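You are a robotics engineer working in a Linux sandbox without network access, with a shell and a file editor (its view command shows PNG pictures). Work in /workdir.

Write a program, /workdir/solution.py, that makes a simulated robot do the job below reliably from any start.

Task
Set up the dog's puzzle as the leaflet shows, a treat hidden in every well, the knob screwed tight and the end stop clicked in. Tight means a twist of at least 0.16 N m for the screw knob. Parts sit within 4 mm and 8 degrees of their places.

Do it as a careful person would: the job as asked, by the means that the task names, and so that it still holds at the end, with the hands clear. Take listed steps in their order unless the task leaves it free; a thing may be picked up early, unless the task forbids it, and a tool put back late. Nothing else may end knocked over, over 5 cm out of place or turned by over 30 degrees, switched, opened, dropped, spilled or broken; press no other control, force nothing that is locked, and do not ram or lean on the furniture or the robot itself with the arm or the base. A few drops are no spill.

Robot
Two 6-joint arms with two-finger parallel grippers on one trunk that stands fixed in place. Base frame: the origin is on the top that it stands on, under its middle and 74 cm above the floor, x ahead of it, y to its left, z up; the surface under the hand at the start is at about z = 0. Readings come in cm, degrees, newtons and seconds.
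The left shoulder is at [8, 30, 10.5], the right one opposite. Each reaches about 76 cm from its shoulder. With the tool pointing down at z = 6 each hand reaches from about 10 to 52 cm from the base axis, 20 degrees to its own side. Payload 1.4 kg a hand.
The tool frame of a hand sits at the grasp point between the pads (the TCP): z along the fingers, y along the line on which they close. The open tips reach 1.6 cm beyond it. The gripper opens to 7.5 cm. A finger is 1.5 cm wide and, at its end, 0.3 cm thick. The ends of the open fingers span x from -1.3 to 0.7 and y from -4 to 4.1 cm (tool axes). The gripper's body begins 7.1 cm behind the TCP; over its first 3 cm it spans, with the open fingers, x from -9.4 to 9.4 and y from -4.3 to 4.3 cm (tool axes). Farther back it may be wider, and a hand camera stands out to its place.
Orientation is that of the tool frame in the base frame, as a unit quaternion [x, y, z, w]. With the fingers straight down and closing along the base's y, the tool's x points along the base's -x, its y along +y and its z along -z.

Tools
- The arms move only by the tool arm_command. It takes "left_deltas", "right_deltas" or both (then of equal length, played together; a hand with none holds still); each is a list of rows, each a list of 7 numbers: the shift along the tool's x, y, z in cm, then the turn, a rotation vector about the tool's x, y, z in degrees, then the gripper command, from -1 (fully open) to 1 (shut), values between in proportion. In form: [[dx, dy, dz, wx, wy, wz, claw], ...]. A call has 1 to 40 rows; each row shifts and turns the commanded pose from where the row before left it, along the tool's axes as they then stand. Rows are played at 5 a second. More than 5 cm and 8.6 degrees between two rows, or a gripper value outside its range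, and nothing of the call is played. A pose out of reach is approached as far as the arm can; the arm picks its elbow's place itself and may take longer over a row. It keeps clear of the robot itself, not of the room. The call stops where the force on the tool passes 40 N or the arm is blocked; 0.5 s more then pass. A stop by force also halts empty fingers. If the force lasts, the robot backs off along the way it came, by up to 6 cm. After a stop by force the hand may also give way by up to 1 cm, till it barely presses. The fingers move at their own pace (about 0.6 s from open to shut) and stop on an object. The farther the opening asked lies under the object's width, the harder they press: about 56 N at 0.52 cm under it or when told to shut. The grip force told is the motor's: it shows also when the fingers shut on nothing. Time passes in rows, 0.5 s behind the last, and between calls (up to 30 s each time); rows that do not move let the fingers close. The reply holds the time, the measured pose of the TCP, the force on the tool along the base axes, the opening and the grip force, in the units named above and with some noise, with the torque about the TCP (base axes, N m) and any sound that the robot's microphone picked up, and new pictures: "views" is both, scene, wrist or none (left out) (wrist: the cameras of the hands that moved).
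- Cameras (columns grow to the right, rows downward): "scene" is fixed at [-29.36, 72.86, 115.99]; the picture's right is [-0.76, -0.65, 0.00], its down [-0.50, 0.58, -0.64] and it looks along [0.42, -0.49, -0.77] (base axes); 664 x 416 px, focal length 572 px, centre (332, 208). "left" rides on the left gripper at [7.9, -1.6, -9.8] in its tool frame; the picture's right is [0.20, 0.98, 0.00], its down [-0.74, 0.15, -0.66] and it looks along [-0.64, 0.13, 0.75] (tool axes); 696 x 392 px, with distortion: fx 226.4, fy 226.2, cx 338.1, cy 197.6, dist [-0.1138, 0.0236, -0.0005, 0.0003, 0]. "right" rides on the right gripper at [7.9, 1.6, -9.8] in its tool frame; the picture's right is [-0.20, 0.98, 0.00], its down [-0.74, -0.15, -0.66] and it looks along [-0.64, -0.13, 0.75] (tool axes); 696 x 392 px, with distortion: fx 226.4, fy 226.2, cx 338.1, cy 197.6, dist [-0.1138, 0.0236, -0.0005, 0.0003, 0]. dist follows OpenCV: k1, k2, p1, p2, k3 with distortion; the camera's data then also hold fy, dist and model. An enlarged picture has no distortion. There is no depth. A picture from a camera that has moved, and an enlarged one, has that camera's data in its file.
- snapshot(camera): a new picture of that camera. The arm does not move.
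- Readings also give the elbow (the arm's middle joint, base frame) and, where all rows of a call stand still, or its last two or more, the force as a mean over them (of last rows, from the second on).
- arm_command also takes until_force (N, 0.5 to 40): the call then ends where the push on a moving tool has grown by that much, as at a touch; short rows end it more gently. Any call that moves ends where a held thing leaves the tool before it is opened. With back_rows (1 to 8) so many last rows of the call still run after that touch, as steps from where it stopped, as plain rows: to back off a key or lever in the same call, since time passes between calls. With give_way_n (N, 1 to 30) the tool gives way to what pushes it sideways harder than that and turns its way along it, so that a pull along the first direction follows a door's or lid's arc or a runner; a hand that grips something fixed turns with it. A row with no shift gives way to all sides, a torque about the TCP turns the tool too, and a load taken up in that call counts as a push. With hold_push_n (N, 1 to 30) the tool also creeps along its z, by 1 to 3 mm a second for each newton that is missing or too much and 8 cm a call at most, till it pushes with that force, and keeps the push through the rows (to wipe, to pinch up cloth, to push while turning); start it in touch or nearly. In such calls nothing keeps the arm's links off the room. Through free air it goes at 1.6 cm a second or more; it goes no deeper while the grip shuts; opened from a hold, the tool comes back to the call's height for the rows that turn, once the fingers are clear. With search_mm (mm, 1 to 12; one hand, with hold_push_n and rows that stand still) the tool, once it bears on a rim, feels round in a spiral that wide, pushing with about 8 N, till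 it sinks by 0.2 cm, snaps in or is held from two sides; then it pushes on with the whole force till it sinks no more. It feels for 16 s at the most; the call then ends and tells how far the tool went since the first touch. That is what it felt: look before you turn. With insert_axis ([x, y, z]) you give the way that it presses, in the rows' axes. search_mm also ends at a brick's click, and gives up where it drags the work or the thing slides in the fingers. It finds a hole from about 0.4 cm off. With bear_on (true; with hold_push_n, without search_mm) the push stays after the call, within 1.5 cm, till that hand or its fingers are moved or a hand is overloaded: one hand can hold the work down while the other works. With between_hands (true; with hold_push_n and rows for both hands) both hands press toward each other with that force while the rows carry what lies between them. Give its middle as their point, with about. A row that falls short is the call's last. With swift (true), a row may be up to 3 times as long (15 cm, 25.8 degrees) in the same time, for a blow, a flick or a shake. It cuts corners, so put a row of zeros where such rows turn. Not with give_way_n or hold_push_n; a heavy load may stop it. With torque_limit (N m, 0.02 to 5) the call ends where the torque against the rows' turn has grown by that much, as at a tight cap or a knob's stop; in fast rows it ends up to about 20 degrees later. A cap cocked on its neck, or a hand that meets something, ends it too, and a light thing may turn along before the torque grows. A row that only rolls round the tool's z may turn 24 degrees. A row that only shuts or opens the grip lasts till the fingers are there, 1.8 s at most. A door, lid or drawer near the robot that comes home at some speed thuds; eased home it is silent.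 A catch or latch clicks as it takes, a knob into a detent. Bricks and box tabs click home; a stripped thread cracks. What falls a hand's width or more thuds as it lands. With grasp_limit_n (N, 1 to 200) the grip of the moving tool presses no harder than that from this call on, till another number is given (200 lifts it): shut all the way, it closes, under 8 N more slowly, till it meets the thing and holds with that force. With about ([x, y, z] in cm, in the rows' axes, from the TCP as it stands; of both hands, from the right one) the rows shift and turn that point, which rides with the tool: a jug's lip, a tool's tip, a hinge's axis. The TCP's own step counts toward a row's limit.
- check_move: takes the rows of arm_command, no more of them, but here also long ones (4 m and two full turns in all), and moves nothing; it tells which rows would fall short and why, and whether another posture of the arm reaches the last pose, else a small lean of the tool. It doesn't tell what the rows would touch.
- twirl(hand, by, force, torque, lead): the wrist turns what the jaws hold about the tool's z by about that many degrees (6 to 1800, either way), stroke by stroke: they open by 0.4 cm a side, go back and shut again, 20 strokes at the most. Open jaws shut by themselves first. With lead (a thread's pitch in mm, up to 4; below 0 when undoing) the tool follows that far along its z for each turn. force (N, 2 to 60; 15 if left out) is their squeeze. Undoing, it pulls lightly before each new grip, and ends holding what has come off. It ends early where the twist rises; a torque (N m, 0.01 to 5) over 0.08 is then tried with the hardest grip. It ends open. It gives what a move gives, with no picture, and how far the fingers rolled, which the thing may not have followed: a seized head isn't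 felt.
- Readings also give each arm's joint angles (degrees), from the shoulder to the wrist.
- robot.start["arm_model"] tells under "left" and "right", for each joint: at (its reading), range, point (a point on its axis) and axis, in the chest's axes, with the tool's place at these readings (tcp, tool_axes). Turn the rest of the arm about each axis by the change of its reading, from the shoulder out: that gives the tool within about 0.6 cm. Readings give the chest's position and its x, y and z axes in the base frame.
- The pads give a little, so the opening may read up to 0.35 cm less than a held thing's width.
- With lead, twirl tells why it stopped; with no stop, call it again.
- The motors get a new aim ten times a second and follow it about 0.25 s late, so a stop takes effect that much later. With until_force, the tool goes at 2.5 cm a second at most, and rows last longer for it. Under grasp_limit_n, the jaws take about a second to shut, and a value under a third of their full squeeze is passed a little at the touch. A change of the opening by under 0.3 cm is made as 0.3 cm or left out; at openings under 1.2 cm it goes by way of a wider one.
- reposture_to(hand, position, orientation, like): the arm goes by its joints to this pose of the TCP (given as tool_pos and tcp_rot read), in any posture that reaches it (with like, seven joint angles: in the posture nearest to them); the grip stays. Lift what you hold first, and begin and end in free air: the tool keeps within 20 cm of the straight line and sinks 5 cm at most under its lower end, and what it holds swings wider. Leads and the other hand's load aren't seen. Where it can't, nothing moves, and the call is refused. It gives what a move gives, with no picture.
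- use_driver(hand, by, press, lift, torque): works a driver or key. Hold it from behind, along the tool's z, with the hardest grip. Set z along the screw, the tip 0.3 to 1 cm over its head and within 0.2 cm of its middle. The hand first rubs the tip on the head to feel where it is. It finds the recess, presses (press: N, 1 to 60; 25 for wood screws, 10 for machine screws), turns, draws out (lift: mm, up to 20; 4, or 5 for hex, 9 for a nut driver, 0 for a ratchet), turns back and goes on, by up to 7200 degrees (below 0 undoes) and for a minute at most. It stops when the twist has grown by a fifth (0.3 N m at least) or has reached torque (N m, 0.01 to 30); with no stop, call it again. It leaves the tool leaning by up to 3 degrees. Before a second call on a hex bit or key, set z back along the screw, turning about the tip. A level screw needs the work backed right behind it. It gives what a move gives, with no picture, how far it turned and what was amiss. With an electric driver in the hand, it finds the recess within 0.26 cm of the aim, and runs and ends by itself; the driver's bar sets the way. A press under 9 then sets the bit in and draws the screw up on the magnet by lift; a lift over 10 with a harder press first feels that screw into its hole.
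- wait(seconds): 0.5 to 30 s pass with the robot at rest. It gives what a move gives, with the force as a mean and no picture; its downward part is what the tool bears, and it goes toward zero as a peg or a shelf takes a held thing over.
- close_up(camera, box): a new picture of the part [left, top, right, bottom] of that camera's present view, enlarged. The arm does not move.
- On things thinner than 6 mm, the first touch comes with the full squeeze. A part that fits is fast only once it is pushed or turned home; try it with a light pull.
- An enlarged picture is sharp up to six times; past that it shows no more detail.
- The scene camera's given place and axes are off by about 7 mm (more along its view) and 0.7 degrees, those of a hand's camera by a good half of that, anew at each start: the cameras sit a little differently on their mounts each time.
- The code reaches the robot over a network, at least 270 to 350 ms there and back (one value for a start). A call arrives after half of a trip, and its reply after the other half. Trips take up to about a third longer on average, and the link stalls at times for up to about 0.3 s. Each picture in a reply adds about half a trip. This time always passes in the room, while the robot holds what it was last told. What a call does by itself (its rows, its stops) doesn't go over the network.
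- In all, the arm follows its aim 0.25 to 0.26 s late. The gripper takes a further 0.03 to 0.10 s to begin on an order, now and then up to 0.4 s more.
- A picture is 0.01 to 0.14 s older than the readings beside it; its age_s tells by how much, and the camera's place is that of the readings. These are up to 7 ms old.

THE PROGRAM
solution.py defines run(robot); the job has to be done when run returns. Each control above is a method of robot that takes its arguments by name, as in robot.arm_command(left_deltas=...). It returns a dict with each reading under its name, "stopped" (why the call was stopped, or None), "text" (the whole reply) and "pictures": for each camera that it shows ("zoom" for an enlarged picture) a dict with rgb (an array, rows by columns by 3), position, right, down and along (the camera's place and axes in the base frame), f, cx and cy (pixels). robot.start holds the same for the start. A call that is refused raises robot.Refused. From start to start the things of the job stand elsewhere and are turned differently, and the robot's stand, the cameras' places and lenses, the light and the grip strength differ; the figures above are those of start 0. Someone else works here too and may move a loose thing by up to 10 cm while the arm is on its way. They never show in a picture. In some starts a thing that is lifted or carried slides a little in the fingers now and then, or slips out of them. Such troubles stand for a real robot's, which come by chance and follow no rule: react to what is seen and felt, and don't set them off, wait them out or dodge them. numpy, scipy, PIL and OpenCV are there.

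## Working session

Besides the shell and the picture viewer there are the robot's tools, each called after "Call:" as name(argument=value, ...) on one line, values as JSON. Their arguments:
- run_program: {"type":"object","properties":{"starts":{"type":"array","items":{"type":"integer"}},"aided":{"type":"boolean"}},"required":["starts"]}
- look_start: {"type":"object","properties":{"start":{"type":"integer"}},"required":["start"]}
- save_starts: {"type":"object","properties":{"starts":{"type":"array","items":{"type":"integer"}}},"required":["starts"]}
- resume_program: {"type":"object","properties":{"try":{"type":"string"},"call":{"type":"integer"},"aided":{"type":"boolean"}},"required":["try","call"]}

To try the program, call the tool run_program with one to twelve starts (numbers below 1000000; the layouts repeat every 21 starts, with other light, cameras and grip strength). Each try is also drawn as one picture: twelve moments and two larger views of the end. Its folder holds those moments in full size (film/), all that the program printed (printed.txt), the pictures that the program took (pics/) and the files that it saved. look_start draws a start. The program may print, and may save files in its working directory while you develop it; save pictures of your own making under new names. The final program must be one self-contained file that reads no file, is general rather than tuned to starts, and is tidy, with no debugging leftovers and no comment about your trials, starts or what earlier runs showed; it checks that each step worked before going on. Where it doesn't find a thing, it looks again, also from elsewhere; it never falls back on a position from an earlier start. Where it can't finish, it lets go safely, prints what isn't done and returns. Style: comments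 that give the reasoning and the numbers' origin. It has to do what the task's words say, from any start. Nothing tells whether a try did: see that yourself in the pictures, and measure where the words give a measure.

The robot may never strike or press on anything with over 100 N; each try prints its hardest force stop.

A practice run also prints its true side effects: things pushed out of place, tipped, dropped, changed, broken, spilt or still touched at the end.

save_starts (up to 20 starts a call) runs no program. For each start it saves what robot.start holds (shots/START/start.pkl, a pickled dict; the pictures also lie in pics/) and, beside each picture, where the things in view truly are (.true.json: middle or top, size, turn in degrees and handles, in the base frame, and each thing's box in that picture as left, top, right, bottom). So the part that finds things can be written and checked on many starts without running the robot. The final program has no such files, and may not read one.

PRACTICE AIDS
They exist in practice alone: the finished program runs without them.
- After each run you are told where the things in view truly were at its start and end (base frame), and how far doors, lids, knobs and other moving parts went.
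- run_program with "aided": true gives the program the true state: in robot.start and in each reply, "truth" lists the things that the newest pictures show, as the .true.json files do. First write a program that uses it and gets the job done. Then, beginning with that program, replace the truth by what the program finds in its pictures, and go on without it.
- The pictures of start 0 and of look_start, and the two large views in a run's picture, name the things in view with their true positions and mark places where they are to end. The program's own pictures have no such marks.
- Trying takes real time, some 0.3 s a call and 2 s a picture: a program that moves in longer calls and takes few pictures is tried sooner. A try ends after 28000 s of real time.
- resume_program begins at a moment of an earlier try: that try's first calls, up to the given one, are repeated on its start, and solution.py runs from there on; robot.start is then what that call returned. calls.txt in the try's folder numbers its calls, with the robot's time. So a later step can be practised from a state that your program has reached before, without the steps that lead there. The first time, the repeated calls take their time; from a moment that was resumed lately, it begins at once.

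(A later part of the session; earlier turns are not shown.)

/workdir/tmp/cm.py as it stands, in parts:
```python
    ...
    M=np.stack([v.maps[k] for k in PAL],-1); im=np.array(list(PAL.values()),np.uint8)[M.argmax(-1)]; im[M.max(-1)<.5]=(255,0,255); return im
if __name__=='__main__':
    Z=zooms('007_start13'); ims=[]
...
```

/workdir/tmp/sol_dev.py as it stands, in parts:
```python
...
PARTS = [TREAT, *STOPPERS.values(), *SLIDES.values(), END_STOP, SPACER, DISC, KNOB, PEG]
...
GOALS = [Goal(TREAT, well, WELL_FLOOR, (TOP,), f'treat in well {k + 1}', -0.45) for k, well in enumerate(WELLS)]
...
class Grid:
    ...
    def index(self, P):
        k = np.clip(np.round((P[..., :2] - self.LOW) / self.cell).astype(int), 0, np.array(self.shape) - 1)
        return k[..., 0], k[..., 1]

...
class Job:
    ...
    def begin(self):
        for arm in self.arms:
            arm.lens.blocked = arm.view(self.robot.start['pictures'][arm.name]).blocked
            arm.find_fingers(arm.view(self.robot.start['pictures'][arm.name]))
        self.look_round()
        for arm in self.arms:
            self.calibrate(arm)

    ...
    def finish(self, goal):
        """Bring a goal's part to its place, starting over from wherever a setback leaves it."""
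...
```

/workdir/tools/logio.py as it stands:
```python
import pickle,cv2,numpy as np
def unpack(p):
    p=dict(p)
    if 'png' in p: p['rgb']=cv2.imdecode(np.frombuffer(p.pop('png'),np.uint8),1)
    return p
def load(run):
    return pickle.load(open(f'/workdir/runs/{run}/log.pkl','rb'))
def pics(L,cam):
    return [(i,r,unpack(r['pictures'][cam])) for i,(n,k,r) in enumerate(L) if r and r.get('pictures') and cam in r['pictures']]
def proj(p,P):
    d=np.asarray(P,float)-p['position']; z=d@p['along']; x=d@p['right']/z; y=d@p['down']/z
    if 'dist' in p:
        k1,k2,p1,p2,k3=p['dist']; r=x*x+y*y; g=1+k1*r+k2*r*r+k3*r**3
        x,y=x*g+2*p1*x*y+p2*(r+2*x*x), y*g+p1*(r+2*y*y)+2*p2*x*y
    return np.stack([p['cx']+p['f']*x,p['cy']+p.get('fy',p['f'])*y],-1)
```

```bash
cd /workdir && cat src/e_world.py; cat exp/trace.py; cat tools/build.sh
```

```text
# ---------------------------------------------------------------------------
# What is where: the board, the loose parts, and what the hands must keep clear of.
# ---------------------------------------------------------------------------

@dataclass(eq=False)
class Thing:
    """A part that was seen: where, how well its shape matched, and from how far."""

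    part: Part
    pose: np.ndarray
    quality: float = 1.0
    distance: float = 0.0

    @property
    def middle(self):
        return apply(self.pose, [0, 0, self.part.height / 2])

    @property
    def fallen(self):
        return lean_of(self.pose) > 15

    @property
    def footing(self):
        """The level frame under it, at the height of what it lies on."""
        return pose(rz(yaw_of(self.pose)), [*self.pose[:2, 3], apply(self.pose, self.part.corners)[:, 2].min()])

    def pieces(self, T=np.eye(4)):
        return [apply(T @ self.pose, piece) for piece in self.part.pieces]


def board_features():
    edges = circle_edges(0.78, TOP, STOP_HOLE, 'dark', 20) + circle_edges(0.54, TOP, PEG_HOLE, 'dark', 16)
    for well in DISC_WELLS + SLIDE_WELLS:
        edges += circle_edges(WELL_RADIUS, TOP, well, 'dark')
    for colour, well in RING_WELLS.items():
        edges += circle_edges(2.94, TOP + 0.02, well, colour)
    for s in (-1, 1):
        edges += line_edges((-19, 10 * s, TOP), (19, 10 * s, TOP), (0, s, 0), 'wood')
        edges += line_edges((19 * s, -10, TOP), (19 * s, 10, TOP), (s, 0, 0), 'wood')
    return edges


class Grid:
    """Square cells over the table; the first index goes with x."""

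    LOW, HIGH = np.array([-20.0, -90.0]), np.array([80.0, 90.0])

    def __init__(self, cell):
        self.cell = cell
        self.shape = tuple(np.round((self.HIGH - self.LOW) / cell).astype(int))
        x, y = np.meshgrid(*(low + cell * np.arange(n) for low, n in zip(self.LOW, self.shape)), indexing='ij')
        self.points = np.stack([x, y, 0 * x], -1)

    def index(self, P):
        k = np.clip(np.round((P[..., :2] - self.LOW) / self.cell).astype(int), 0, np.array(self.shape) - 1)
        return k[..., 0], k[..., 1]

    def paint(self, image, corners, value):
        corners = np.round(8 * (corners[:, 1::-1] - self.LOW[::-1]) / self.cell).astype(np.int32)
        cv2.fillConvexPoly(image, cv2.convexHull(corners), float(value), shift=3)

    def disc(self, radius):
        k = np.arange(-round(radius / self.cell), round(radius / self.cell) + 1)
        return (np.hypot(*np.meshgrid(k, k)) <= k[-1] + 0.3).astype(np.uint8)

    def opened(self, mask, radius):
        return cv2.morphologyEx(mask.astype(np.uint8), cv2.MORPH_OPEN, self.disc(radius))


COARSE, FINE = Grid(0.5), Grid(0.25)


class Heights:
    """How high things stand over the table, with their outlines widened by each margin."""

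    MARGINS = (0.25, 0.6, 1.2, 2.0)

    def __init__(self, heights):
        self.widened = [cv2.dilate(heights, FINE.disc(margin)) for margin in self.MARGINS]

    def room(self, points, level):
        return (points[:, 2] - self.widened[level][FINE.index(points)]).min()


class World:
    FEATURES = board_features()

    def __init__(self):
        self.calibration = Calibration()
        self.loose = []    # things in the base frame
        self.placed = []   # things in the board's frame
        self.mistaken = []  # things that a close look didn't bear out
        # For each cell of the table: was it ever seen bare, and what covers it in the best view?
        self.bare = np.zeros(COARSE.shape, bool)
        self.cover = {name: np.zeros(COARSE.shape, bool) for name in ('wood', 'white', 'red')}
        self.seen_from = np.full(COARSE.shape, np.inf)

    @property
    def board(self):
        return self.calibration.board

    def board_edges(self, view, T, held=None):
        """The board's edges that show: on its far sides, and behind nothing."""
        edges = self.FEATURES
        near_side = ((inv(T)[:3, 3] - edges.point) * edges.out).sum(1) > -0.5
        edges = edges[~((edges.colour == 'wood') & near_side)]
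        pieces = [apply(T, piece) for piece in FITTINGS] + view.blocked
        pieces += [piece for thing in self.placed if thing.part is not TREAT for piece in thing.pieces(T)]
        pieces += held.pieces(inv(view.mount)) if held else []
        return edges[~covered(apply(T, edges.point), pieces, 0.01)]

    def search_board(self, view, doubt):
        """Look for a wooden rectangle amid table, then tell its ends apart by the wells. `doubt` is
        how far off (cm) the view's own pose may put it."""
        points = COARSE.points[::2, ::2] + [0, 0, TOP]
        uv = view.project(points)
        evidence = (view.read(view.maps['wood'], uv) - view.read(view.maps['table'], uv)) * view.sees(points)
        x, y = np.meshgrid(np.arange(-25.0, 26), np.arange(-25.0, 26), indexing='ij')
        best = (-np.inf,)
        for yaw in range(0, 180, 4):
            outside = (np.abs(np.stack([x, y], -1) @ rz(yaw)[:2, :2]) - [19, 10]).max(-1)
            kernel = np.where(outside < 0, 1.0, -1.5 * ((outside > 1) & (outside < 4)))
            score = cv2.filter2D(evidence, -1, kernel, borderType=cv2.BORDER_CONSTANT)
            score[(np.abs(points[..., :2] - [30, 0]) > [22, 45]).any(-1)] = -np.inf
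            best = max(best, (score.max(), yaw, *points.reshape(-1, 3)[score.argmax(), :2]))
        prior = spread(doubt, doubt, 0.3 * doubt, doubt, doubt, 4)
        fits = []
        for yaw in (best[1], best[1] - 180):
            T = inv(view.pose) @ pose(rz(yaw), [*best[2:], 0])
            edges_of = partial(self.board_edges, view, held=view.arm and view.arm.held)
            fits.append(fit_pose(view, edges_of, T, prior, coarse_pose(view, edges_of, T, prior)))
        worse, fit = sorted(fits, key=lambda f: f.count)
        if fit.count < 70 or fit.share < 0.4 or fit.count < 1.3 * worse.count:
            return False
        middle = view.at_height(view.pixels(apply(fit.T, [0, 0, TOP])), TOP)
        self.calibration.reset_board(*middle[:2], yaw_of(view.pose @ fit.T), doubt)
        return True

    def see_board(self, view):
        """Fit the board in a hand's picture and learn from it. True if it was seen, False if it
        isn't where it should be, None if too little of it would show."""
        arm, calibration = view.arm, self.calibration
        predict = partial(calibration.board_seen, arm, view.q, view.sense)
        edges_of = partial(self.board_edges, view, held=arm.held)
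        T, H = predict()
        prior = 2 * H @ calibration.P @ H.T + spread(0.1, 0.1, 0.02, 0.05, 0.05, 0.2)
        fit = fit_pose(view, edges_of, T, prior, reaches=(5, 3, 2))
        if fit.expected < 70:
            return None
        if fit.share < 0.75:
            prior += spread(0.5, 0.5, 0, 0, 0, 1)
            fit = fit_pose(view, edges_of, T, prior, coarse_pose(view, edges_of, T, prior))
        if fit.share < 0.6 or fit.count < 45:
            return False
        if calibration.surprise(predict, fit) > 40:
            calibration.P[:3, :3] += spread(3, 3, 5)   # it has been moved
        calibration.update(predict, fit)
        arm.locate(view)
        return True

    def sunk(self, view, points):
        """Which points the camera would have to look through the board's wood to see."""
        points, eye = (apply(inv(self.board), p) for p in (points, view.pose[:3, 3]))
        ray = points[:, None] + unit(eye - points)[:, None] * np.arange(0.2, 4, 0.1)[:, None]
        solid = (ray[..., 2] < TOP) & (norm(ray[..., None, :2] - WELLS).min(-1) > WELL_RADIUS - 0.08)
        for piece in FITTINGS:
            solid |= ((ray > piece.min(0) - 0.05) & (ray < piece.max(0) + 0.05)).all(-1)
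        return solid.any(1)

    def on_board(self, point):
        return (np.abs(apply(inv(self.board), point)[:2]) < [19, 10]).all()

    def note_table(self, view):
        distance = norm(COARSE.points - view.pose[:3, 3])
        uv = view.project(COARSE.points)
        seen = view.sees(COARSE.points) & (distance < 3.2 * view.pose[2, 3])
        # Specks of the table's colour also turn up in the leaflet's print.
        table = (seen & (view.read(view.maps['table'], uv) > 0.6)).astype(np.uint8)
        _, labels, sizes, _ = cv2.connectedComponentsWithStats(table, connectivity=4)
        self.bare |= (table > 0) & (sizes[labels, 4] * COARSE.cell ** 2 > 30)
        better = seen & (distance / view.pose[2, 3] < self.seen_from)
        self.seen_from[better] = distance[better] / view.pose[2, 3]
        for name, mask in self.cover.items():
            mask[better] = view.read(view.maps[name], uv)[better] > 0.5

    def tall(self):
        """The leaflet, the kibble box and whatever else stands at the back: wide stretches where
        the table has never been seen and that reach to its far edge."""
        mask = (~self.bare & (COARSE.points[..., 0] > 38)).astype(np.uint8)
        COARSE.paint(mask, apply(self.board, SLAB * 1.1), 0)
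        for thing in self.loose:
            if thing.quality > 0.75 and thing.part in (TREAT, DISC):
                COARSE.paint(mask, ring(thing.part.radius + 3, 0, thing.middle), 0)
        labels = cv2.connectedComponents(COARSE.opened(mask, 3.5))[1]
        core = np.isin(labels, labels[-1]) & (labels > 0)
        # Opening has rounded off the corners.
        return (cv2.dilate(core.astype(np.uint8), COARSE.disc(1.5)) & mask) > 0

    def sightings(self, view, parts):
        """Every blob of the picture that has the colour and the shape of one of these parts."""
        found = []
        for colour in {part.colour for part in parts}:
            mask = ((view.maps[colour] > 0.45) & view.free).astype(np.uint8)
            # Where two other colours meet, their mix makes thin lines of this one.
            mask = cv2.morphologyEx(mask, cv2.MORPH_OPEN, np.ones((3, 3), np.uint8))
            count, labels, boxes, centres = cv2.connectedComponentsWithStats(mask)
            for k in range(1, count):
                corners = np.array([boxes[k, :2], boxes[k, :2] + boxes[k, 2:4]])
                if boxes[k, 4] < 20:
                    continue
                window = window_round(view, corners, 6 + 0.5 * boxes[k, 2:4].max())
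                blob, band = grown(view, labels[window] == k, window)
                matches = [self.match(view, part, blob, band, window, centres[k])
                           for part in parts if part.colour == colour]
                best = max(matches, key=lambda thing: thing.quality if thing else 0)
                if best and best.quality > 0.55:
                    found.append(best)
        return found

    def floors(self, part, point):
        """What a part may lie on near a point: each floor's colour and the foot's height."""
        floors = [('table', 0.0)] + ([part.perch] if part.perch else [])
        return floors + [('wood', TOP)] * bool(self.on_board(point))

    def perches(self, part):
        """The middles of the things off the board that have the colour of a part's perch."""
        if not part.perch:
            return []
        ahead = COARSE.points[..., 0] > 0
        mask = (self.cover[part.perch[0]] & ~self.bare & ~self.tall() & ahead).astype(np.uint8)
        COARSE.paint(mask, apply(self.board, SLAB * 1.15), 0)
        _, _, boxes, centres = cv2.connectedComponentsWithStats(COARSE.opened(mask, 0.5))
        return [COARSE.LOW + COARSE.cell * centres[k, ::-1] for k in 1 + np.argsort(-boxes[1:, 4])[:3]]

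    def match(self, view, part, blob, band, window, centre):
        """The pose in which a part covers a blob best, or None if the size is all wrong."""
        distance = norm(view.at_height(centre, 1) - view.pose[:3, 3])
        best = None
        for tilt in (0, *part.tumbles):
            # With so many more poses to choose from, a fallen part has to match better.
            rest, liking = part.resting(rx(tilt)), 0.92 if tilt else 1
            if tilt and (distance > 45 or (best and best.quality > 0.82)):
                break
            for colour, floor in self.floors(part, view.at_height(centre, TOP + 0.3)):
                P = shift(z=floor) @ rest
                P = shift(*view.at_height(centre, floor + 1)[:2] - apply(P, [0, 0, part.height / 2])[:2]) @ P
                drawn = sketch(view, part, inv(view.pose) @ P, window).sum()
                if not (0.3 * drawn < blob.sum() < 2 * drawn and -15 < P[0, 3] < 72 and abs(P[1, 3]) < 85):
                    continue
                # The floor's colour should surround it; a perch is narrow, so less of that will do.
                share = view.maps[colour][window][band].sum() / (band.sum() + 1)
                support = 0.7 + 0.3 * min(share / (0.4 if floor else 0.7), 1)
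                middle = shift(*apply(P, [0, 0, part.height / 2]))
                period = 360 if tilt else part.period
                for yaw in np.linspace(0, period, int(period / 12) or 1, endpoint=False):
                    Q, quality = match_blob(view, part, blob, window, middle @ pose(rz(yaw)) @ inv(middle) @ P)
                    if not best or quality * liking * support > best.quality:
                        best = Thing(part, Q, quality * liking * support, distance / view.zoom)
        return best

    def notice(self, view, parts):
        """Bring the list of loose things up to date with a picture."""
        self.note_table(view)
        found = self.sightings(view, parts)
        for old in [thing for thing in self.loose if thing.part in parts]:
            sight = view.pose[:3, 3] - old.middle
            again = [new for new in found if new.part.colour == old.part.colour
                     and norm(np.cross(new.middle - old.middle, unit(sight))) < 1.5 + 0.3 * old.part.radius]
            for new in again[:1]:
                if new.quality + 0.003 * (old.distance - new.distance) > old.quality - 0.1:
                    self.loose.remove(old)
                else:
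                    found.remove(new)
            # From steeply above nothing hides it: if its colour isn't there, it has gone.
            if not again and unit(sight)[2] > 0.65 and norm(sight) < 60:
                colour = filled(view, old.part, old.pose)
                if colour is not None and colour < 0.15:
                    self.loose.remove(old)
        tall = self.tall()
        home = [thing.middle for thing in self.placed]
        for new in found:
            local = apply(inv(self.board), new.middle)
            in_well = new.part is TREAT and min(norm(local[:2] - well) for well in WELLS) < WELL_RADIUS
            known = any(norm(local - middle) < 1.5 for middle in home)
            # Corners of the robot's own black plates look a little like the knob.
            on_robot = any((np.abs(new.middle[:2] - middle) < half).all() for middle, half in PLATES)
            doubted = on_robot or any(old.part is new.part and norm(old.middle - new.middle) < 2
                                      for old in self.mistaken)
            if not (in_well or known or tall[COARSE.index(new.middle)] or (doubted and new.quality < 0.8)):
                self.loose.append(new)

    def likeliest(self, part):
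        """The things that may be this part, best first. Pictures on the leaflet match badly
        unless seen from afar, so near sightings count for more."""
        tall = self.tall()
        things = [t for t in self.loose if t.part is part and not tall[COARSE.index(t.middle)]]
        return sorted(things, key=lambda thing: 0.002 * thing.distance - thing.quality)

    def heights(self, without=None):
        """The height map of all but the arms and the thing `without`."""
        tall, hidden = self.tall(), ~self.bare
        # The leaflet leans back by over 20 degrees; the red box stands straight.
        heights = np.minimum(np.cumsum(tall, 0) * COARSE.cell * 2.6 + 1, 40) * tall
        heights[tall & (cv2.dilate(COARSE.opened(self.cover['red'] & hidden, 1), COARSE.disc(3)) > 0)] = 40
        for name, width, height in (('white', 1.5, TRAY_RIM), ('wood', 1.0, RACK_TOP)):
            mask = hidden & self.cover[name]
            if name == 'white':
                mask = cv2.morphologyEx(mask.astype(np.uint8), cv2.MORPH_CLOSE, COARSE.disc(1.5)) & hidden
            heights = np.maximum(heights, height * COARSE.opened(mask, width))
        heights = cv2.resize(heights.astype(np.float32), FINE.shape[::-1], interpolation=cv2.INTER_NEAREST)
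        if without:
            under = np.zeros_like(heights)
            FINE.paint(under, ring(without.part.radius + 1, 0, without.middle), 1)
            heights[under > 0] = np.minimum(heights[under > 0], max(without.footing[2, 3], 0))
        pieces = [apply(self.board, piece) for piece in [SLAB, *FITTINGS]] + MAST
        pieces += [piece for thing in self.placed for piece in thing.pieces(self.board)]
        pieces += [piece for thing in self.loose if thing is not without and thing.quality > 0.62
                   for piece in thing.pieces()]
        stack = np.zeros_like(heights)
        for piece in sorted(pieces, key=lambda piece: piece[:, 2].max()):
            FINE.paint(stack, piece, piece[:, 2].max())
        return Heights(np.maximum(heights, stack))

# ---- development only: tracing by monkeypatch ----
import time as _time, traceback as _tb, os as _os
np.set_printoptions(suppress=True, linewidth=200, precision=2)
_LOG = open('dbg.txt', 'w'); _ST = {'n': 0, 'R': None, 'job': None, 'img': 0}
def _now():
    L = _ST['R'].log if _ST['R'] else []
    t = next((r['time'] for n, k, r in L[::-1] if r and 'time' in r), 0)
    return '[%d %.0f]' % (sum(n != 'note' for n, k, r in L) - 1, t)
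def log(*a): print(_now(), *a, file=_LOG, flush=True)
def _wrap(owner, name, after=None, before=None):
    f = getattr(owner, name) if owner else globals()[name]
    def g(*a, **k):
        if before: before(*a, **k)
        r = f(*a, **k)
        if after: after(r, *a, **k)
        return r
    if owner: setattr(owner, name, g)
    else: globals()[name] = g
def _truth(part, P):
    for n, k, r in _ST['R'].log[::-1]:
        if r and r.get('truth'):
            c = [t for t in r['truth'] if part.name in t['name'] and 'centre' in t]
            if not c: return None
            m = apply(P, [0, 0, part.height / 2]); t = min(c, key=lambda t: norm(m - t['centre']))
            return (m - t['centre']).round(2), round(float(wrap(yaw_of(P) - t['yaw'], part.period)), 1) if part.period else 0, t['tilt']
def _pic(view, edges, T, tag, more=None):
    im = np.ascontiguousarray(view.rgb.astype(np.uint8))
    for e, t, c in [(edges, T, (255, 0, 255))] + (more or []):
        for u in view.pixels(apply(t, e.point)): cv2.circle(im, (int(u[0] + .5), int(u[1] + .5)), 1, c, -1)
    cv2.putText(im, _now() + tag, (4, 14), 0, .5, (255, 0, 0), 1)
    _os.makedirs('dbg', exist_ok=True); _ST['img'] += 1
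    cv2.imwrite('dbg/%03d.jpg' % _ST['img'], im[..., ::-1], [cv2.IMWRITE_JPEG_QUALITY, 85]); return _ST['img']
def _after_measure(fit, view, part, P, prior, gap=None):
    n = _pic(view, part_edges(view, part, fit.T, gap), fit.T, ' %s %.2f' % (part.name, fit.share))
    if view.arm: _ST['R'].note('measure', part=PARTS.index(part), P=P, prior=prior, gap=gap, pose=view.pose, mount=view.mount, vgap=view.gap, white=view.white, T=fit.T, n=n, sunk=bool(view.sunk), board=_ST['job'].world.board)
    log('    measure #%d' % n, part.name, '%d/%d' % (fit.count, fit.expected), 'step', to_step(inv(P) @ view.pose @ fit.T), 'z %.2f' % (view.pose @ fit.T)[2, 3], 'vs truth', _truth(part, view.pose @ fit.T))
_wrap(None, 'measure', _after_measure)
_wrap(None, 'blend', lambda r, view, fit, P, prior: log('    blend', to_step(inv(P) @ r[0]), 'surprise %.1f' % r[1]))
def _before_update(cal, predict, fit):
    log('    update %d/%d surprise %.1f' % (fit.count, fit.expected, cal.surprise(predict, fit)), to_step(inv(predict()[0]) @ fit.T))
_wrap(Calibration, 'update', before=_before_update)
_wrap(World, 'see_board', lambda r, w, v: None if r else log('    see_board', r))
_wrap(World, 'search_board', lambda r, w, v, d: log('  search_board', r, w.calibration.x[:3]))
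def _things(job):
    w = job.world; log('board', w.calibration.x[:3])
    for t in sorted(w.loose, key=lambda t: t.part.name): log('   loose', t.part.name, t.pose[:3, 3].round(1), '%.0f q%.2f d%.0f' % (yaw_of(t.pose), t.quality, t.distance), 'lean %.0f' % lean_of(t.pose), 'TALL' * int(w.tall()[COARSE.index(t.middle)]))
    h = w.heights().widened[0]; _os.makedirs('dbg', exist_ok=True); _ST['img'] += 1
    im = cv2.applyColorMap(np.clip(np.sqrt(h) * 70, 0, 255).astype(np.uint8), cv2.COLORMAP_JET)
    im[cv2.resize((~w.bare).astype(np.uint8), h.shape[::-1], interpolation=0) * (h == 0) > 0] = 90
    cv2.imwrite('dbg/%03d.jpg' % _ST['img'], im[::-1, ::-1]); log('map #%d' % _ST['img'])
_wrap(Job, 'begin', lambda r, job: _things(job))
_wrap(Planner, 'plan', lambda p, pl, thing, placing: log('  plan', thing.part.name, thing.pose[:3, 3].round(1), 'tilt %.0f' % lean_of(thing.pose), p.arm and (p.arm.name, 'cost %.1f lean %.0f' % (p.cost, -np.degrees(np.arcsin((thing.pose @ p.grasp)[2, 0])))), None if p.halfway is None else (p.halfway[:2, 3], round(lean_of(p.halfway)))))
_wrap(Job, 'finish', before=lambda job, goal: log('GOAL', goal.name))
_wrap(Job, 'align', lambda r, job, arm, T, within: log('    align', (arm.tool() - T)[:3, 3]))
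def _force(arm): return np.array(arm.reply.get(arm.name + '_mean force', arm.reply[arm.name + '_contact_force'])).round(0)
_wrap(Job, 'sink', lambda r, job, arm, P, foot: log('    sink to %.2f got %.2f' % (foot, r), 'off', (job.held_pose(arm) - P)[:2, 3], 'F', _force(arm), 'gap', arm.gap))
def _seat(r, job, view, goal, fit, miss):
    P = job.world.board @ goal.pose; pts = apply(P, np.vstack([ring(r_, 1.35, n=int(12 * r_) + 1) for r_ in (0, .4, .8, 1.2, 1.6)]))
    ok = view.sees(pts) & ~view.sunk(pts); c = view.read(view.maps[goal.part.colour], view.project(pts))
    log('    SEAT', goal.name, '%d/%d' % (fit.count, fit.expected), miss, 'filled', filled(view, goal.part, P), 'disc %.2f of %d' % (c[ok].mean() if ok.any() else -1, ok.sum()))
_wrap(Job, 'trace_seat', _seat)
_wrap(Job, 'shows_seated', lambda r, job, goal: log('    shows_seated', r))
_wrap(Job, 'pass_rim', lambda r, job, arm, P, rim, misses, press: log('    RIM', arm.held.part.name, rim, 'missed', len(misses), *misses[-5:], 'IN' if r is not None else 'out', (job.held_pose(arm) - P)[:2, 3] @ job.world.board[:2, :2]))
_wrap(Planner, 'pusher', lambda r, pl, part, a, b: log('  pusher', r[0] and (r[0].name, round(yaw_of(r[1] @ pose(ry(180)))), round(180 - lean_of(r[1])))))
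def _followed(r, arm, postures, **k):
    if r or k.get('until_force') or k.get('rest') == 3: log('    FOLLOW', k, 'tool', apply(inv(_ST['job'].world.board), arm.tool()[:3, 3]), _force(arm), (r or '')[:150])
_wrap(Arm, 'follow', _followed)
_wrap(Job, 'release', before=lambda job, arm: log('    release at', apply(inv(job.world.board), job.held_pose(arm)[:3, 3]), _force(arm)))
_wrap(Arm, 'grip', lambda r, arm, *a, **k: log('    grip', a, 'gap', arm.gap, 'force', arm.reply[arm.name + '_grasp_force']))
def _said(r, arm, reply):
    keys = set(reply) | {'pictures'}
    extra = [l for l in reply.get('text', '').split('\n') if l.strip() and l.split(':')[0].strip() not in keys and not l.startswith('stops so')]
    odd = {k: v for k, v in reply.items() if not k.startswith(('left', 'right', 'chest')) and k not in ('time', 'text', 'pictures', 'truth', 'arm_model', 'stops so far') and v}
    if extra or odd: log('    SAID', odd, ' | '.join(extra)[:500])
_wrap(Arm, 'take', _said)
_wrap(Job, 'trace_stroke', lambda r, job, arm, stopped, total, foot: log('    stroke total %.0f foot %.2f' % (total, foot), 'tool', apply(inv(job.world.board), arm.tool()[:3, 3]), 'lag %.1f' % (arm.aim[5] - arm.q[5]), 'T', arm.reply[arm.name + '_torque'], 'F', _force(arm), 'gap', arm.gap, stopped))
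_wrap(Planner, 'viewpoint', lambda r, pl, spot: log('  viewpoint', spot, r[0] and r[0].name))
_wrap(Job, 'recover', before=lambda job: log('  recover', job.planner.active.name, job.planner.active.gap, job.planner.active.held and job.planner.active.held.part.name))
_wrap(Setback, '__init__', before=lambda s, *a: log('SETBACK', *a))
_wrap(Job, '__init__', lambda r, job, robot: _ST.update(job=job))
_run = run
def run(robot):
    R = _ST['R'] = Rec(robot); t0 = _time.process_time()
    try: _run(R)
    except Exception: log(_tb.format_exc()); print(_tb.format_exc()[-300:])
    log('END cpu %.0f' % (_time.process_time() - t0)); R.save()
#!/bin/bash
# build.sh [experiment file]: concatenates the sources (and recorder + experiment) into solution.py
cd /workdir
if [ -z "$1" ]; then cat src/*.py > solution.py; else cat src/*.py exp/rec.py "$@" > solution.py; fi
python3 -m py_compile solution.py
```

```bash
cd /workdir && for s in 13 4 7 9 8 11 2 10; do echo "=== $s"; grep -n "SETBACK\|END\|FOLLOW.*stop" runs/015_start$s/dbg.txt | cut -c1-220 | head -40; done
```

```text
=== 13
201:[160 386] SETBACK no hand can take it to its place
205:[163 393] SETBACK no hand can take it to its place
209:[166 397] SETBACK no hand can take it to its place
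215:[171 407] SETBACK no hand can take it to its place
219:[174 412] SETBACK no hand can take it to its place
225:[179 418] SETBACK no hand can take it to its place
229:[182 422] SETBACK no hand can take it to its place
235:[187 427] SETBACK no hand can take it to its place
239:[190 432] SETBACK no hand can take it to its place
245:[195 437] SETBACK no hand can take it to its place
249:[198 442] SETBACK no hand can take it to its place
255:[203 448] SETBACK no hand can take it to its place
256:[203 448] SETBACK treat in well 7: no hand can take it to its place
257:[204 453] END cpu 58
=== 4
154:[114 303] SETBACK no hand can take it to its place
158:[117 310] SETBACK no hand can take it to its place
162:[120 314] SETBACK no hand can take it to its place
166:[123 318] SETBACK no hand can take it to its place
172:[128 328] SETBACK no hand can take it to its place
176:[131 333] SETBACK no hand can take it to its place
180:[134 337] SETBACK no hand can take it to its place
184:[137 341] SETBACK no hand can take it to its place
190:[142 348] SETBACK no hand can take it to its place
194:[145 353] SETBACK no hand can take it to its place
198:[148 357] SETBACK no hand can take it to its place
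202:[151 361] SETBACK no hand can take it to its place
203:[151 361] SETBACK treat in well 5: no hand can take it to its place
204:[152 364] END cpu 52
=== 7
244:[199 477] SETBACK no hand can take it to its place
250:[204 491] SETBACK no hand can take it to its place
256:[209 500] SETBACK no hand can take it to its place
262:[214 512] SETBACK no hand can take it to its place
268:[219 522] SETBACK no hand can take it to its place
274:[224 531] SETBACK no hand can take it to its place
280:[229 543] SETBACK no hand can take it to its place
286:[234 552] SETBACK no hand can take it to its place
292:[239 561] SETBACK no hand can take it to its place
298:[244 569] SETBACK no hand can take it to its place
304:[249 578] SETBACK no hand can take it to its place
310:[254 587] SETBACK no hand can take it to its place
311:[254 587] SETBACK red stopper: no hand can take it to its place
312:[255 596] END cpu 67
=== 9
154:[120 320] SETBACK it isn't where it was
235:[190 447] SETBACK no hand can take it to its place
241:[195 458] SETBACK no hand can take it to its place
247:[200 468] SETBACK no hand can take it to its place
253:[205 481] SETBACK no hand can take it to its place
259:[211 500] SETBACK no hand can take it to its place
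265:[216 509] SETBACK no hand can take it to its place
271:[221 518] SETBACK no hand can take it to its place
277:[226 526] SETBACK no hand can take it to its place
283:[231 536] SETBACK no hand can take it to its place
289:[238 558] SETBACK no hand can take it to its place
295:[243 566] SETBACK no hand can take it to its place
301:[248 576] SETBACK no hand can take it to its place
302:[248 576] SETBACK treat in well 8: no hand can take it to its place
303:[249 585] END cpu 82
=== 8
431:[373 828]     FOLLOW {'free': False, 'until_force': 20} tool [14.31 -4.72  5.94] [2. 1. 1.] stopped in row 10 (right hand): the force on the tool changed by as much as was asked; the commanded pose now lies on the ro
502:[434 946] SETBACK it isn't what it seemed
506:[437 951] SETBACK no hand can take it to its place
592:[544 1355]     FOLLOW {'free': False, 'torque_limit': 0.25} tool [-10.82   0.92   8.59] [-0. -0. -0.] stopped in row 25 (right hand): the torque grew by the amount asked; the commanded pose is now the measured one
614:[574 1498]     FOLLOW {'free': False, 'torque_limit': 0.25} tool [-10.92   2.08   8.52] [ 0. -1. -1.] stopped in row 29 (right hand): the held thing left the tool; the commanded pose is now the measured one
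620:[582 1522]     FOLLOW {'free': False, 'torque_limit': 0.25} tool [-11.33   1.89   8.62] [-0. -0.  0.] stopped in row 29 (right hand): the held thing left the tool; the commanded pose is now the measured one
626:[587 1535]     FOLLOW {'free': False, 'torque_limit': 0.25} tool [-10.21  -0.12   8.49] [0. 1. 1.] stopped in row 10 (right hand): the torque grew by the amount asked; the commanded pose is now the measured one
644:[613 1637]     FOLLOW {'free': False, 'torque_limit': 0.25} tool [-10.13  -0.1    8.55] [ 0. -0.  0.] stopped in row 7 (right hand): the torque grew by the amount asked; the commanded pose is now the measured one
650:[619 1657]     FOLLOW {'free': False, 'torque_limit': 0.25} tool [-10.96   1.96   8.65] [2. 2. 1.] stopped in row 34 (right hand): the held thing left the tool; the commanded pose is now the measured one
655:[624 1668] SETBACK it doesn't get tight
656:[624 1668] SETBACK screw knob: it doesn't get tight
659:[628 1679] END cpu 110
=== 11
368:[323 704] SETBACK it isn't where it was
424:[379 822] SETBACK it doesn't click
456:[414 897] SETBACK it doesn't click
482:[440 960] SETBACK it doesn't click
510:[471 1029] SETBACK it doesn't click
536:[497 1090] SETBACK it doesn't click
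562:[523 1152] SETBACK it doesn't click
588:[549 1215] SETBACK it doesn't click
614:[573 1274] SETBACK it doesn't click
646:[613 1356] SETBACK it doesn't click
716:[676 1471]     FOLLOW {} tool [-41.48   0.03   6.02] [-0.  0. -1.] stopped in row 5 (left hand): the held thing left the tool; the commanded pose is now the measured one
717:[676 1471] SETBACK stopped in row 5 (left hand): the held thing left the tool; the commanded pose is now the measured one
822:[808 1849]     FOLLOW {'free': False, 'torque_limit': 0.25} tool [-9.79 -0.01  8.76] [-1.  2. -0.] stopped in row 29 (left hand): the torque grew by the amount asked; the commanded pose is now the measured one
828:[813 1861]     FOLLOW {'free': False, 'torque_limit': 0.25} tool [-9.81  0.29  8.54] [ 0. -2. -0.] stopped in row 7 (left hand): the torque grew by the amount asked; the commanded pose is now the measured one
834:[819 1880]     FOLLOW {'free': False, 'torque_limit': 0.25} tool [-9.69  0.03  8.66] [-0.  1. -1.] stopped in row 34 (left hand): the torque grew by the amount asked; the commanded pose is now the measured one
844:[833 1931]     FOLLOW {'free': False, 'torque_limit': 0.25} tool [-9.91 -0.15  8.67] [ 0.  0. -0.] stopped in row 17 (left hand): the torque grew by the amount asked; the commanded pose is now the measured one
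858:[853 2004]     FOLLOW {'free': False, 'torque_limit': 0.25} tool [-9.79  0.08  8.58] [ 0. -1. -0.] stopped in row 5 (left hand): the torque grew by the amount asked; the commanded pose is now the measured one
868:[866 2055]     FOLLOW {'free': False, 'torque_limit': 0.25} tool [-9.74  0.12  8.63] [ 1. -1.  1.] stopped in row 26 (left hand): the torque grew by the amount asked; the commanded pose is now the measured one
878:[878 2099]     FOLLOW {'free': False, 'torque_limit': 0.25} tool [-9.81  0.2   8.57] [ 1. -1.  1.] stopped in row 6 (left hand): the torque grew by the amount asked; the commanded pose is now the measured one
884:[885 2113]     FOLLOW {'free': False, 'torque_limit': 0.25} tool [-9.78  0.15  8.73] [ 2. -2.  2.] stopped in row 13 (left hand): the torque grew by the amount asked; the commanded pose is now the measured one
894:[898 2162]     FOLLOW {'free': False, 'torque_limit': 0.25} tool [-9.81 -0.01  8.63] [-1.  3. -1.] stopped in row 27 (left hand): the torque grew by the amount asked; the commanded pose is now the measured one
904:[912 2207]     FOLLOW {'free': False, 'torque_limit': 0.25} tool [-9.79  0.37  8.6 ] [ 3. -2.  2.] stopped in row 7 (left hand): the torque grew by the amount asked; the commanded pose is now the measured one
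910:[917 2215]     FOLLOW {'free': False, 'torque_limit': 0.25} tool [-9.66 -0.07  8.6 ] [ 3. -2.  2.] stopped in row 3 (left hand): the torque grew by the amount asked; the commanded pose is now the measured one
951:[950 2270] END cpu 125
=== 2
81:[59 208] SETBACK it isn't where it was
409:[365 816]     FOLLOW {'free': False, 'until_force': 20} tool [14.01 -4.9   5.95] [-2.  2. -1.] stopped in row 13 (left hand): the force on the tool changed by as much as was asked; the commanded pose now lies on the 
532:[509 1191]     FOLLOW {'free': False, 'torque_limit': 0.25} tool [-9.84 -0.04  8.47] [-2.  1.  0.] stopped in row 36 (left hand): the torque grew by the amount asked; the commanded pose is now the measured one
546:[531 1278]     FOLLOW {'free': False, 'torque_limit': 0.25} tool [-9.81  0.04  8.37] [2. 1. 1.] stopped in row 26 (left hand): the torque grew by the amount asked; the commanded pose is now the measured one
552:[538 1289]     FOLLOW {'free': False, 'torque_limit': 0.25} tool [-9.67  0.11  8.53] [2. 1. 1.] stopped in row 3 (left hand): the torque grew by the amount asked; the commanded pose is now the measured one
595:[577 1351] END cpu 92
=== 10
413:[376 778]     FOLLOW {'free': False, 'until_force': 20} tool [14.09 -4.91  5.99] [-0. -0.  0.] stopped in row 16 (left hand): the force on the tool changed by as much as was asked; the commanded pose now lies on the 
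559:[531 1213]     FOLLOW {'free': False, 'torque_limit': 0.25} tool [-9.81 -0.17  8.71] [ 0. -0. -0.] stopped in row 20 (left hand): the torque grew by the amount asked; the commanded pose is now the measured one
569:[543 1260]     FOLLOW {'free': False, 'torque_limit': 0.25} tool [-9.93 -0.13  8.47] [-1.  1.  0.] stopped in row 32 (left hand): the torque grew by the amount asked; the commanded pose is now the measured one
575:[550 1275]     FOLLOW {'free': False, 'torque_limit': 0.25} tool [-9.9   0.    8.55] [2. 0. 0.] stopped in row 8 (left hand): the torque grew by the amount asked; the commanded pose is now the measured one
616:[581 1329] END cpu 101
```

```bash
cd /workdir && cat tools/replay.py tools/dev.py exp/rec.py | head -150; ls tmp tools exp
```

```text
from dev import *
import types
def views_of(run,upto=None):
    """calibrated views of a run's log"""
    L=load(run); fix=lambda r:dict(r,pictures={k:unpack(p) for k,p in (r.get('pictures') or {}).items()})
    st=fix(L[0][2]); W=World(); R=types.SimpleNamespace(start=st); arms={n:Arm(R,n,W.calibration) for n in('left','right')}
    for n,a in arms.items(): a.find_fingers(a.view(st['pictures'][n]))
    truth=[]; V=[]; scenes=[]
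    for n,k,r in L[:upto]:
        if n=='note': continue
        r=fix(r)
        for t in r.get('truth') or []:
            if 'centre' in t and not any(t['name']==u['name'] and norm(np.subtract(t['centre'],u['centre']))<.3 for u in truth): truth.append(t)
        if n=='start': continue
        for name,a in arms.items():
            if name+'_deltas' in k: a.take(r)
            if name in r['pictures']: V.append(a.view(r['pictures'][name]))
        if 'scene' in r['pictures']: scenes.append(View(r['pictures']['scene']))
    b=[t for t in truth if 'board' in t['name']]
    if b: W.calibration.reset_board(*b[0]['centre'][:2],b[0]['yaw'],.05)
    else: any(W.search_board(v,2) for v in scenes+V)
    for v in sorted(V,key=lambda v:-v.sees(apply(W.board,W.FEATURES.point)).sum()): W.see_board(v.arm.locate(v))
    for v in V: v.arm.locate(v)
    return W,arms,V,scenes,truth
def measures(run):
    """(number, part, view, note) for each traced measure()"""
    L=load(run); out=[]; pic=None; n=1
    for name,k,r in L:
        if r and r.get('pictures'): pic=list(r['pictures'].values())[-1]; truth=r.get('truth')
        if name=='note' and k['tag']=='measure':
            v=View(unpack(pic),k['white']); v.pose=k['pose']; v.mount=k['mount']; v.gap=k['vgap']
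            v.blocked=[apply(inv(v.mount),p) for p in fingers(v.gap)+hand_body(v.gap)]
            if k.get('sunk'): v.sunk=partial(World.sunk,types.SimpleNamespace(board=k['board']),v)
            n+=1; out.append((k.get('n',n),PARTS[k['part']],v,dict(k,truth=truth)))
    return out
def overlay(v,part,T,gap,k=2,pad=25,reach=5):
    e=part_edges(v,part,T,gap); uv,nrm=edge_pixels(v,e,T); off,good=find_edges(v,e,uv,nrm,reach)
    im=cv2.resize(np.clip(v.rgb*1.15,0,255).astype(np.uint8),None,fx=k,fy=k,interpolation=cv2.INTER_CUBIC)
    for u,n_,o,g in zip(uv,nrm,off,good):
        a=((u+.5)*k).astype(int); b=((u+n_*o*1+.5)*k).astype(int)
        cv2.circle(im,tuple(map(int,a)),1,(255,0,255) if g else (255,0,0),-1)
        if g: cv2.circle(im,tuple(map(int,b)),1,(0,255,0),-1)
    lo=np.clip(uv.min(0)-pad,0,v.size).astype(int)*k; hi=np.clip(uv.max(0)+pad,0,v.size).astype(int)*k
    return im[lo[1]:hi[1],lo[0]:hi[0]]
import sys,glob,types
sys.path[:0]=['/workdir/tools','/workdir/exp']
from logio import *
_src=''.join(open(f).read() for f in sorted(glob.glob('/workdir/src/*.py')))
open('/workdir/tmp/sol_dev.py','w').write(_src)
sys.path.insert(0,'/workdir/tmp')
import sol_dev as S
from sol_dev import *
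np.set_printoptions(suppress=True,linewidth=170,precision=3)
def draw(view,edges,T,k=1,col=(255,0,255),im=None):
    if im is None: im=cv2.resize(view.rgb.astype(np.uint8),None,fx=k,fy=k,interpolation=cv2.INTER_CUBIC)
    for u in view.pixels(apply(T,edges.point)):
        cv2.circle(im,(int((u[0]+.5)*k),int((u[1]+.5)*k)),1 if k>2 else 0,col,-1)
    return im
def sheet(ims,cols,out='/workdir/tmp/a.png'):
    h=max(i.shape[0] for i in ims);w=max(i.shape[1] for i in ims)
    M=np.zeros((h*((len(ims)+cols-1)//cols),w*cols,3),np.uint8)
    for n,i in enumerate(ims): M[n//cols*h:n//cols*h+i.shape[0],n%cols*w:n%cols*w+i.shape[1]]=i
    cv2.imwrite(out,M[...,::-1])
def zooms(run):
    """(note, View with true pose) for each noted close-up"""
    L=load(run); out=[]
    for i,(n,k,r) in enumerate(L):
        if n=='note' and i+1<len(L) and L[i+1][0]=='close_up':
            v=View(unpack(L[i+1][2]['pictures']['zoom']),k.get('white'))
            if 'pose' in k: v.pose=k['pose']
            v.box=L[i+1][1]['box']; out.append((k,v))
    return out
def label(im,t):
    im=np.ascontiguousarray(im.astype(np.uint8)); cv2.putText(im,t,(4,14),0,.5,(255,0,0),1); return im
import pickle, cv2
class Rec:
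    """development only: records every call and reply"""
    def __init__(s, robot):
        s.r = robot; s.start = robot.start; s.Refused = robot.Refused; s.log = [('start', {}, s._pack(robot.start))]
    def _pack(s, r):
        if not isinstance(r, dict): return r
        d = dict(r)
        if d.get('pictures'):
            d['pictures'] = {k: {**{a: b for a, b in p.items() if a != 'rgb'}, 'png': cv2.imencode('.png', p['rgb'])[1].tobytes()} for k, p in d['pictures'].items()}
        return d
    def __getattr__(s, n):
        f = getattr(s.r, n)
        def g(**k):
            r = f(**k); s.log.append((n, k, s._pack(r))); return r
        return g
    def note(s, tag, **k):
        s.log.append(('note', dict(k, tag=tag), None))
    def save(s):
        pickle.dump(s.log, open('log.pkl', 'wb'))
exp:
bench1.py
e1.py
e2.py
e3.py
e3run.py
e4run.py
e5run.py
guard.py
kin0.py
only.py
only_begin.py
rec.py
some.py
trace.py
which.py

tmp:
a.png
b.png
bba.py
bfit.pkl
bfit.py
bfit.txt
c.png
cal.pkl
cal.py
cm.py
col.py
fing.pkl
fing.py
fing0.py
fr.py
gm.py
kp.py
kp2.py
map_009_start0.png
map_009_start18.png
map_009_start4.png
mast.py
meas.py
meas2.py
o.txt
p0.txt
p1.txt
rect.py
sol_dev.py
st.py
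t1.py
t10.py
t11.py
t12.py
t13.py
t2.py
t3.py
t4.py
t5.py
t6.py
t7.py
t8.py
t9.py
t_det.py
t_grid.py
t_plan.py
t_push.py
z.py
z2.py
z3.py

tools:
build.sh
dev.py
ed.py
logio.py
mont.py
replay.py
```

```bash
cd /workdir && cp -r src /tmp/src_run015 && cat tools/logio.py && cat > tools/rerun.py <<'E'
"""rerun.py RUN CALL: replays a run's replies through the job up to a call; pickles the job to tmp/job_RUN_CALL.pkl"""
from dev import *
import pickle
class Stop(BaseException): pass
class Fake:
    class Refused(Exception): pass
    def __init__(s, run, upto):
        s.L=[e for e in load(run) if e[0]!='note']; s.i=0; s.upto=upto; s.start=s.fix(s.L[0][2])
    def fix(s,r): return dict(r,pictures={k:unpack(p) for k,p in (r.get('pictures') or {}).items()})
    def __getattr__(s,n):
        if n.startswith('__'): raise AttributeError(n)
        def g(**k):
            s.i+=1
            if s.i>s.upto or s.i>=len(s.L): raise Stop()
            name,kk,r=s.L[s.i]
            if name!=n: print('DIVERGED at',s.i,n,name); raise Stop()
            return s.fix(r)
        return g
class P(pickle.Pickler):
    def persistent_id(s,o):
        if isinstance(o,Part): 
            for i,p in enumerate(PARTS):
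                if o is p: return ('part',i)
        if isinstance(o,Goal): return ('goal',GOALS.index(o))
        if isinstance(o,Fake): return ('robot',0)
class U(pickle.Unpickler):
    def persistent_load(s,k): return {'part':PARTS,'goal':GOALS,'robot':[None]}[k[0]][k[1]]
def job_at(run,call):
    import os
    f='/workdir/tmp/job_%s_%d.pkl'%(run,call)
    if os.path.exists(f): return U(open(f,'rb')).load()
    job=Job(Fake(run,call))
    try:
        job.begin()
        for g in GOALS: job.finish(g)
    except (Stop,Setback) as e: print('ended',repr(e),job.robot.i)
    P(open(f,'wb')).dump(job); return job
if __name__=='__main__': job_at(sys.argv[1],int(sys.argv[2]))
E
(cd tools; (python3 rerun.py 015_start13 160; python3 rerun.py 015_start7 199) & (sleep 2; python3 rerun.py 015_start4 114; python3 rerun.py 015_start9 190); wait); ls -la tmp/*.pkl
```

```text
import pickle,cv2,numpy as np
def unpack(p):
    p=dict(p)
    if 'png' in p: p['rgb']=cv2.imdecode(np.frombuffer(p.pop('png'),np.uint8),1)
    return p
def load(run):
    return pickle.load(open(f'/workdir/runs/{run}/log.pkl','rb'))
def pics(L,cam):
    return [(i,r,unpack(r['pictures'][cam])) for i,(n,k,r) in enumerate(L) if r and r.get('pictures') and cam in r['pictures']]
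def proj(p,P):
    d=np.asarray(P,float)-p['position']; z=d@p['along']; x=d@p['right']/z; y=d@p['down']/z
    if 'dist' in p:
        k1,k2,p1,p2,k3=p['dist']; r=x*x+y*y; g=1+k1*r+k2*r*r+k3*r**3
        x,y=x*g+2*p1*x*y+p2*(r+2*x*x), y*g+p1*(r+2*y*y)+2*p2*x*y
    return np.stack([p['cx']+p['f']*x,p['cy']+p.get('fy',p['f'])*y],-1)
ended Stop() 115
ended Stop() 161
ended Stop() 200
ended Stop() 191
-rw-r--r-- 1 agent agent   77566 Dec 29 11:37 tmp/bfit.pkl
-rw-r--r-- 1 agent agent  711487 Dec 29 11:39 tmp/cal.pkl
-rw-r--r-- 1 agent agent     455 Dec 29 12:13 tmp/fing.pkl
-rw-r--r-- 1 agent agent 7484747 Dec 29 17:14 tmp/job_015_start13_160.pkl
-rw-r--r-- 1 agent agent 7485503 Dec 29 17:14 tmp/job_015_start4_114.pkl
-rw-r--r-- 1 agent agent 7485387 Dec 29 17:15 tmp/job_015_start7_199.pkl
-rw-r--r-- 1 agent agent 7484962 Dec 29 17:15 tmp/job_015_start9_190.pkl
```

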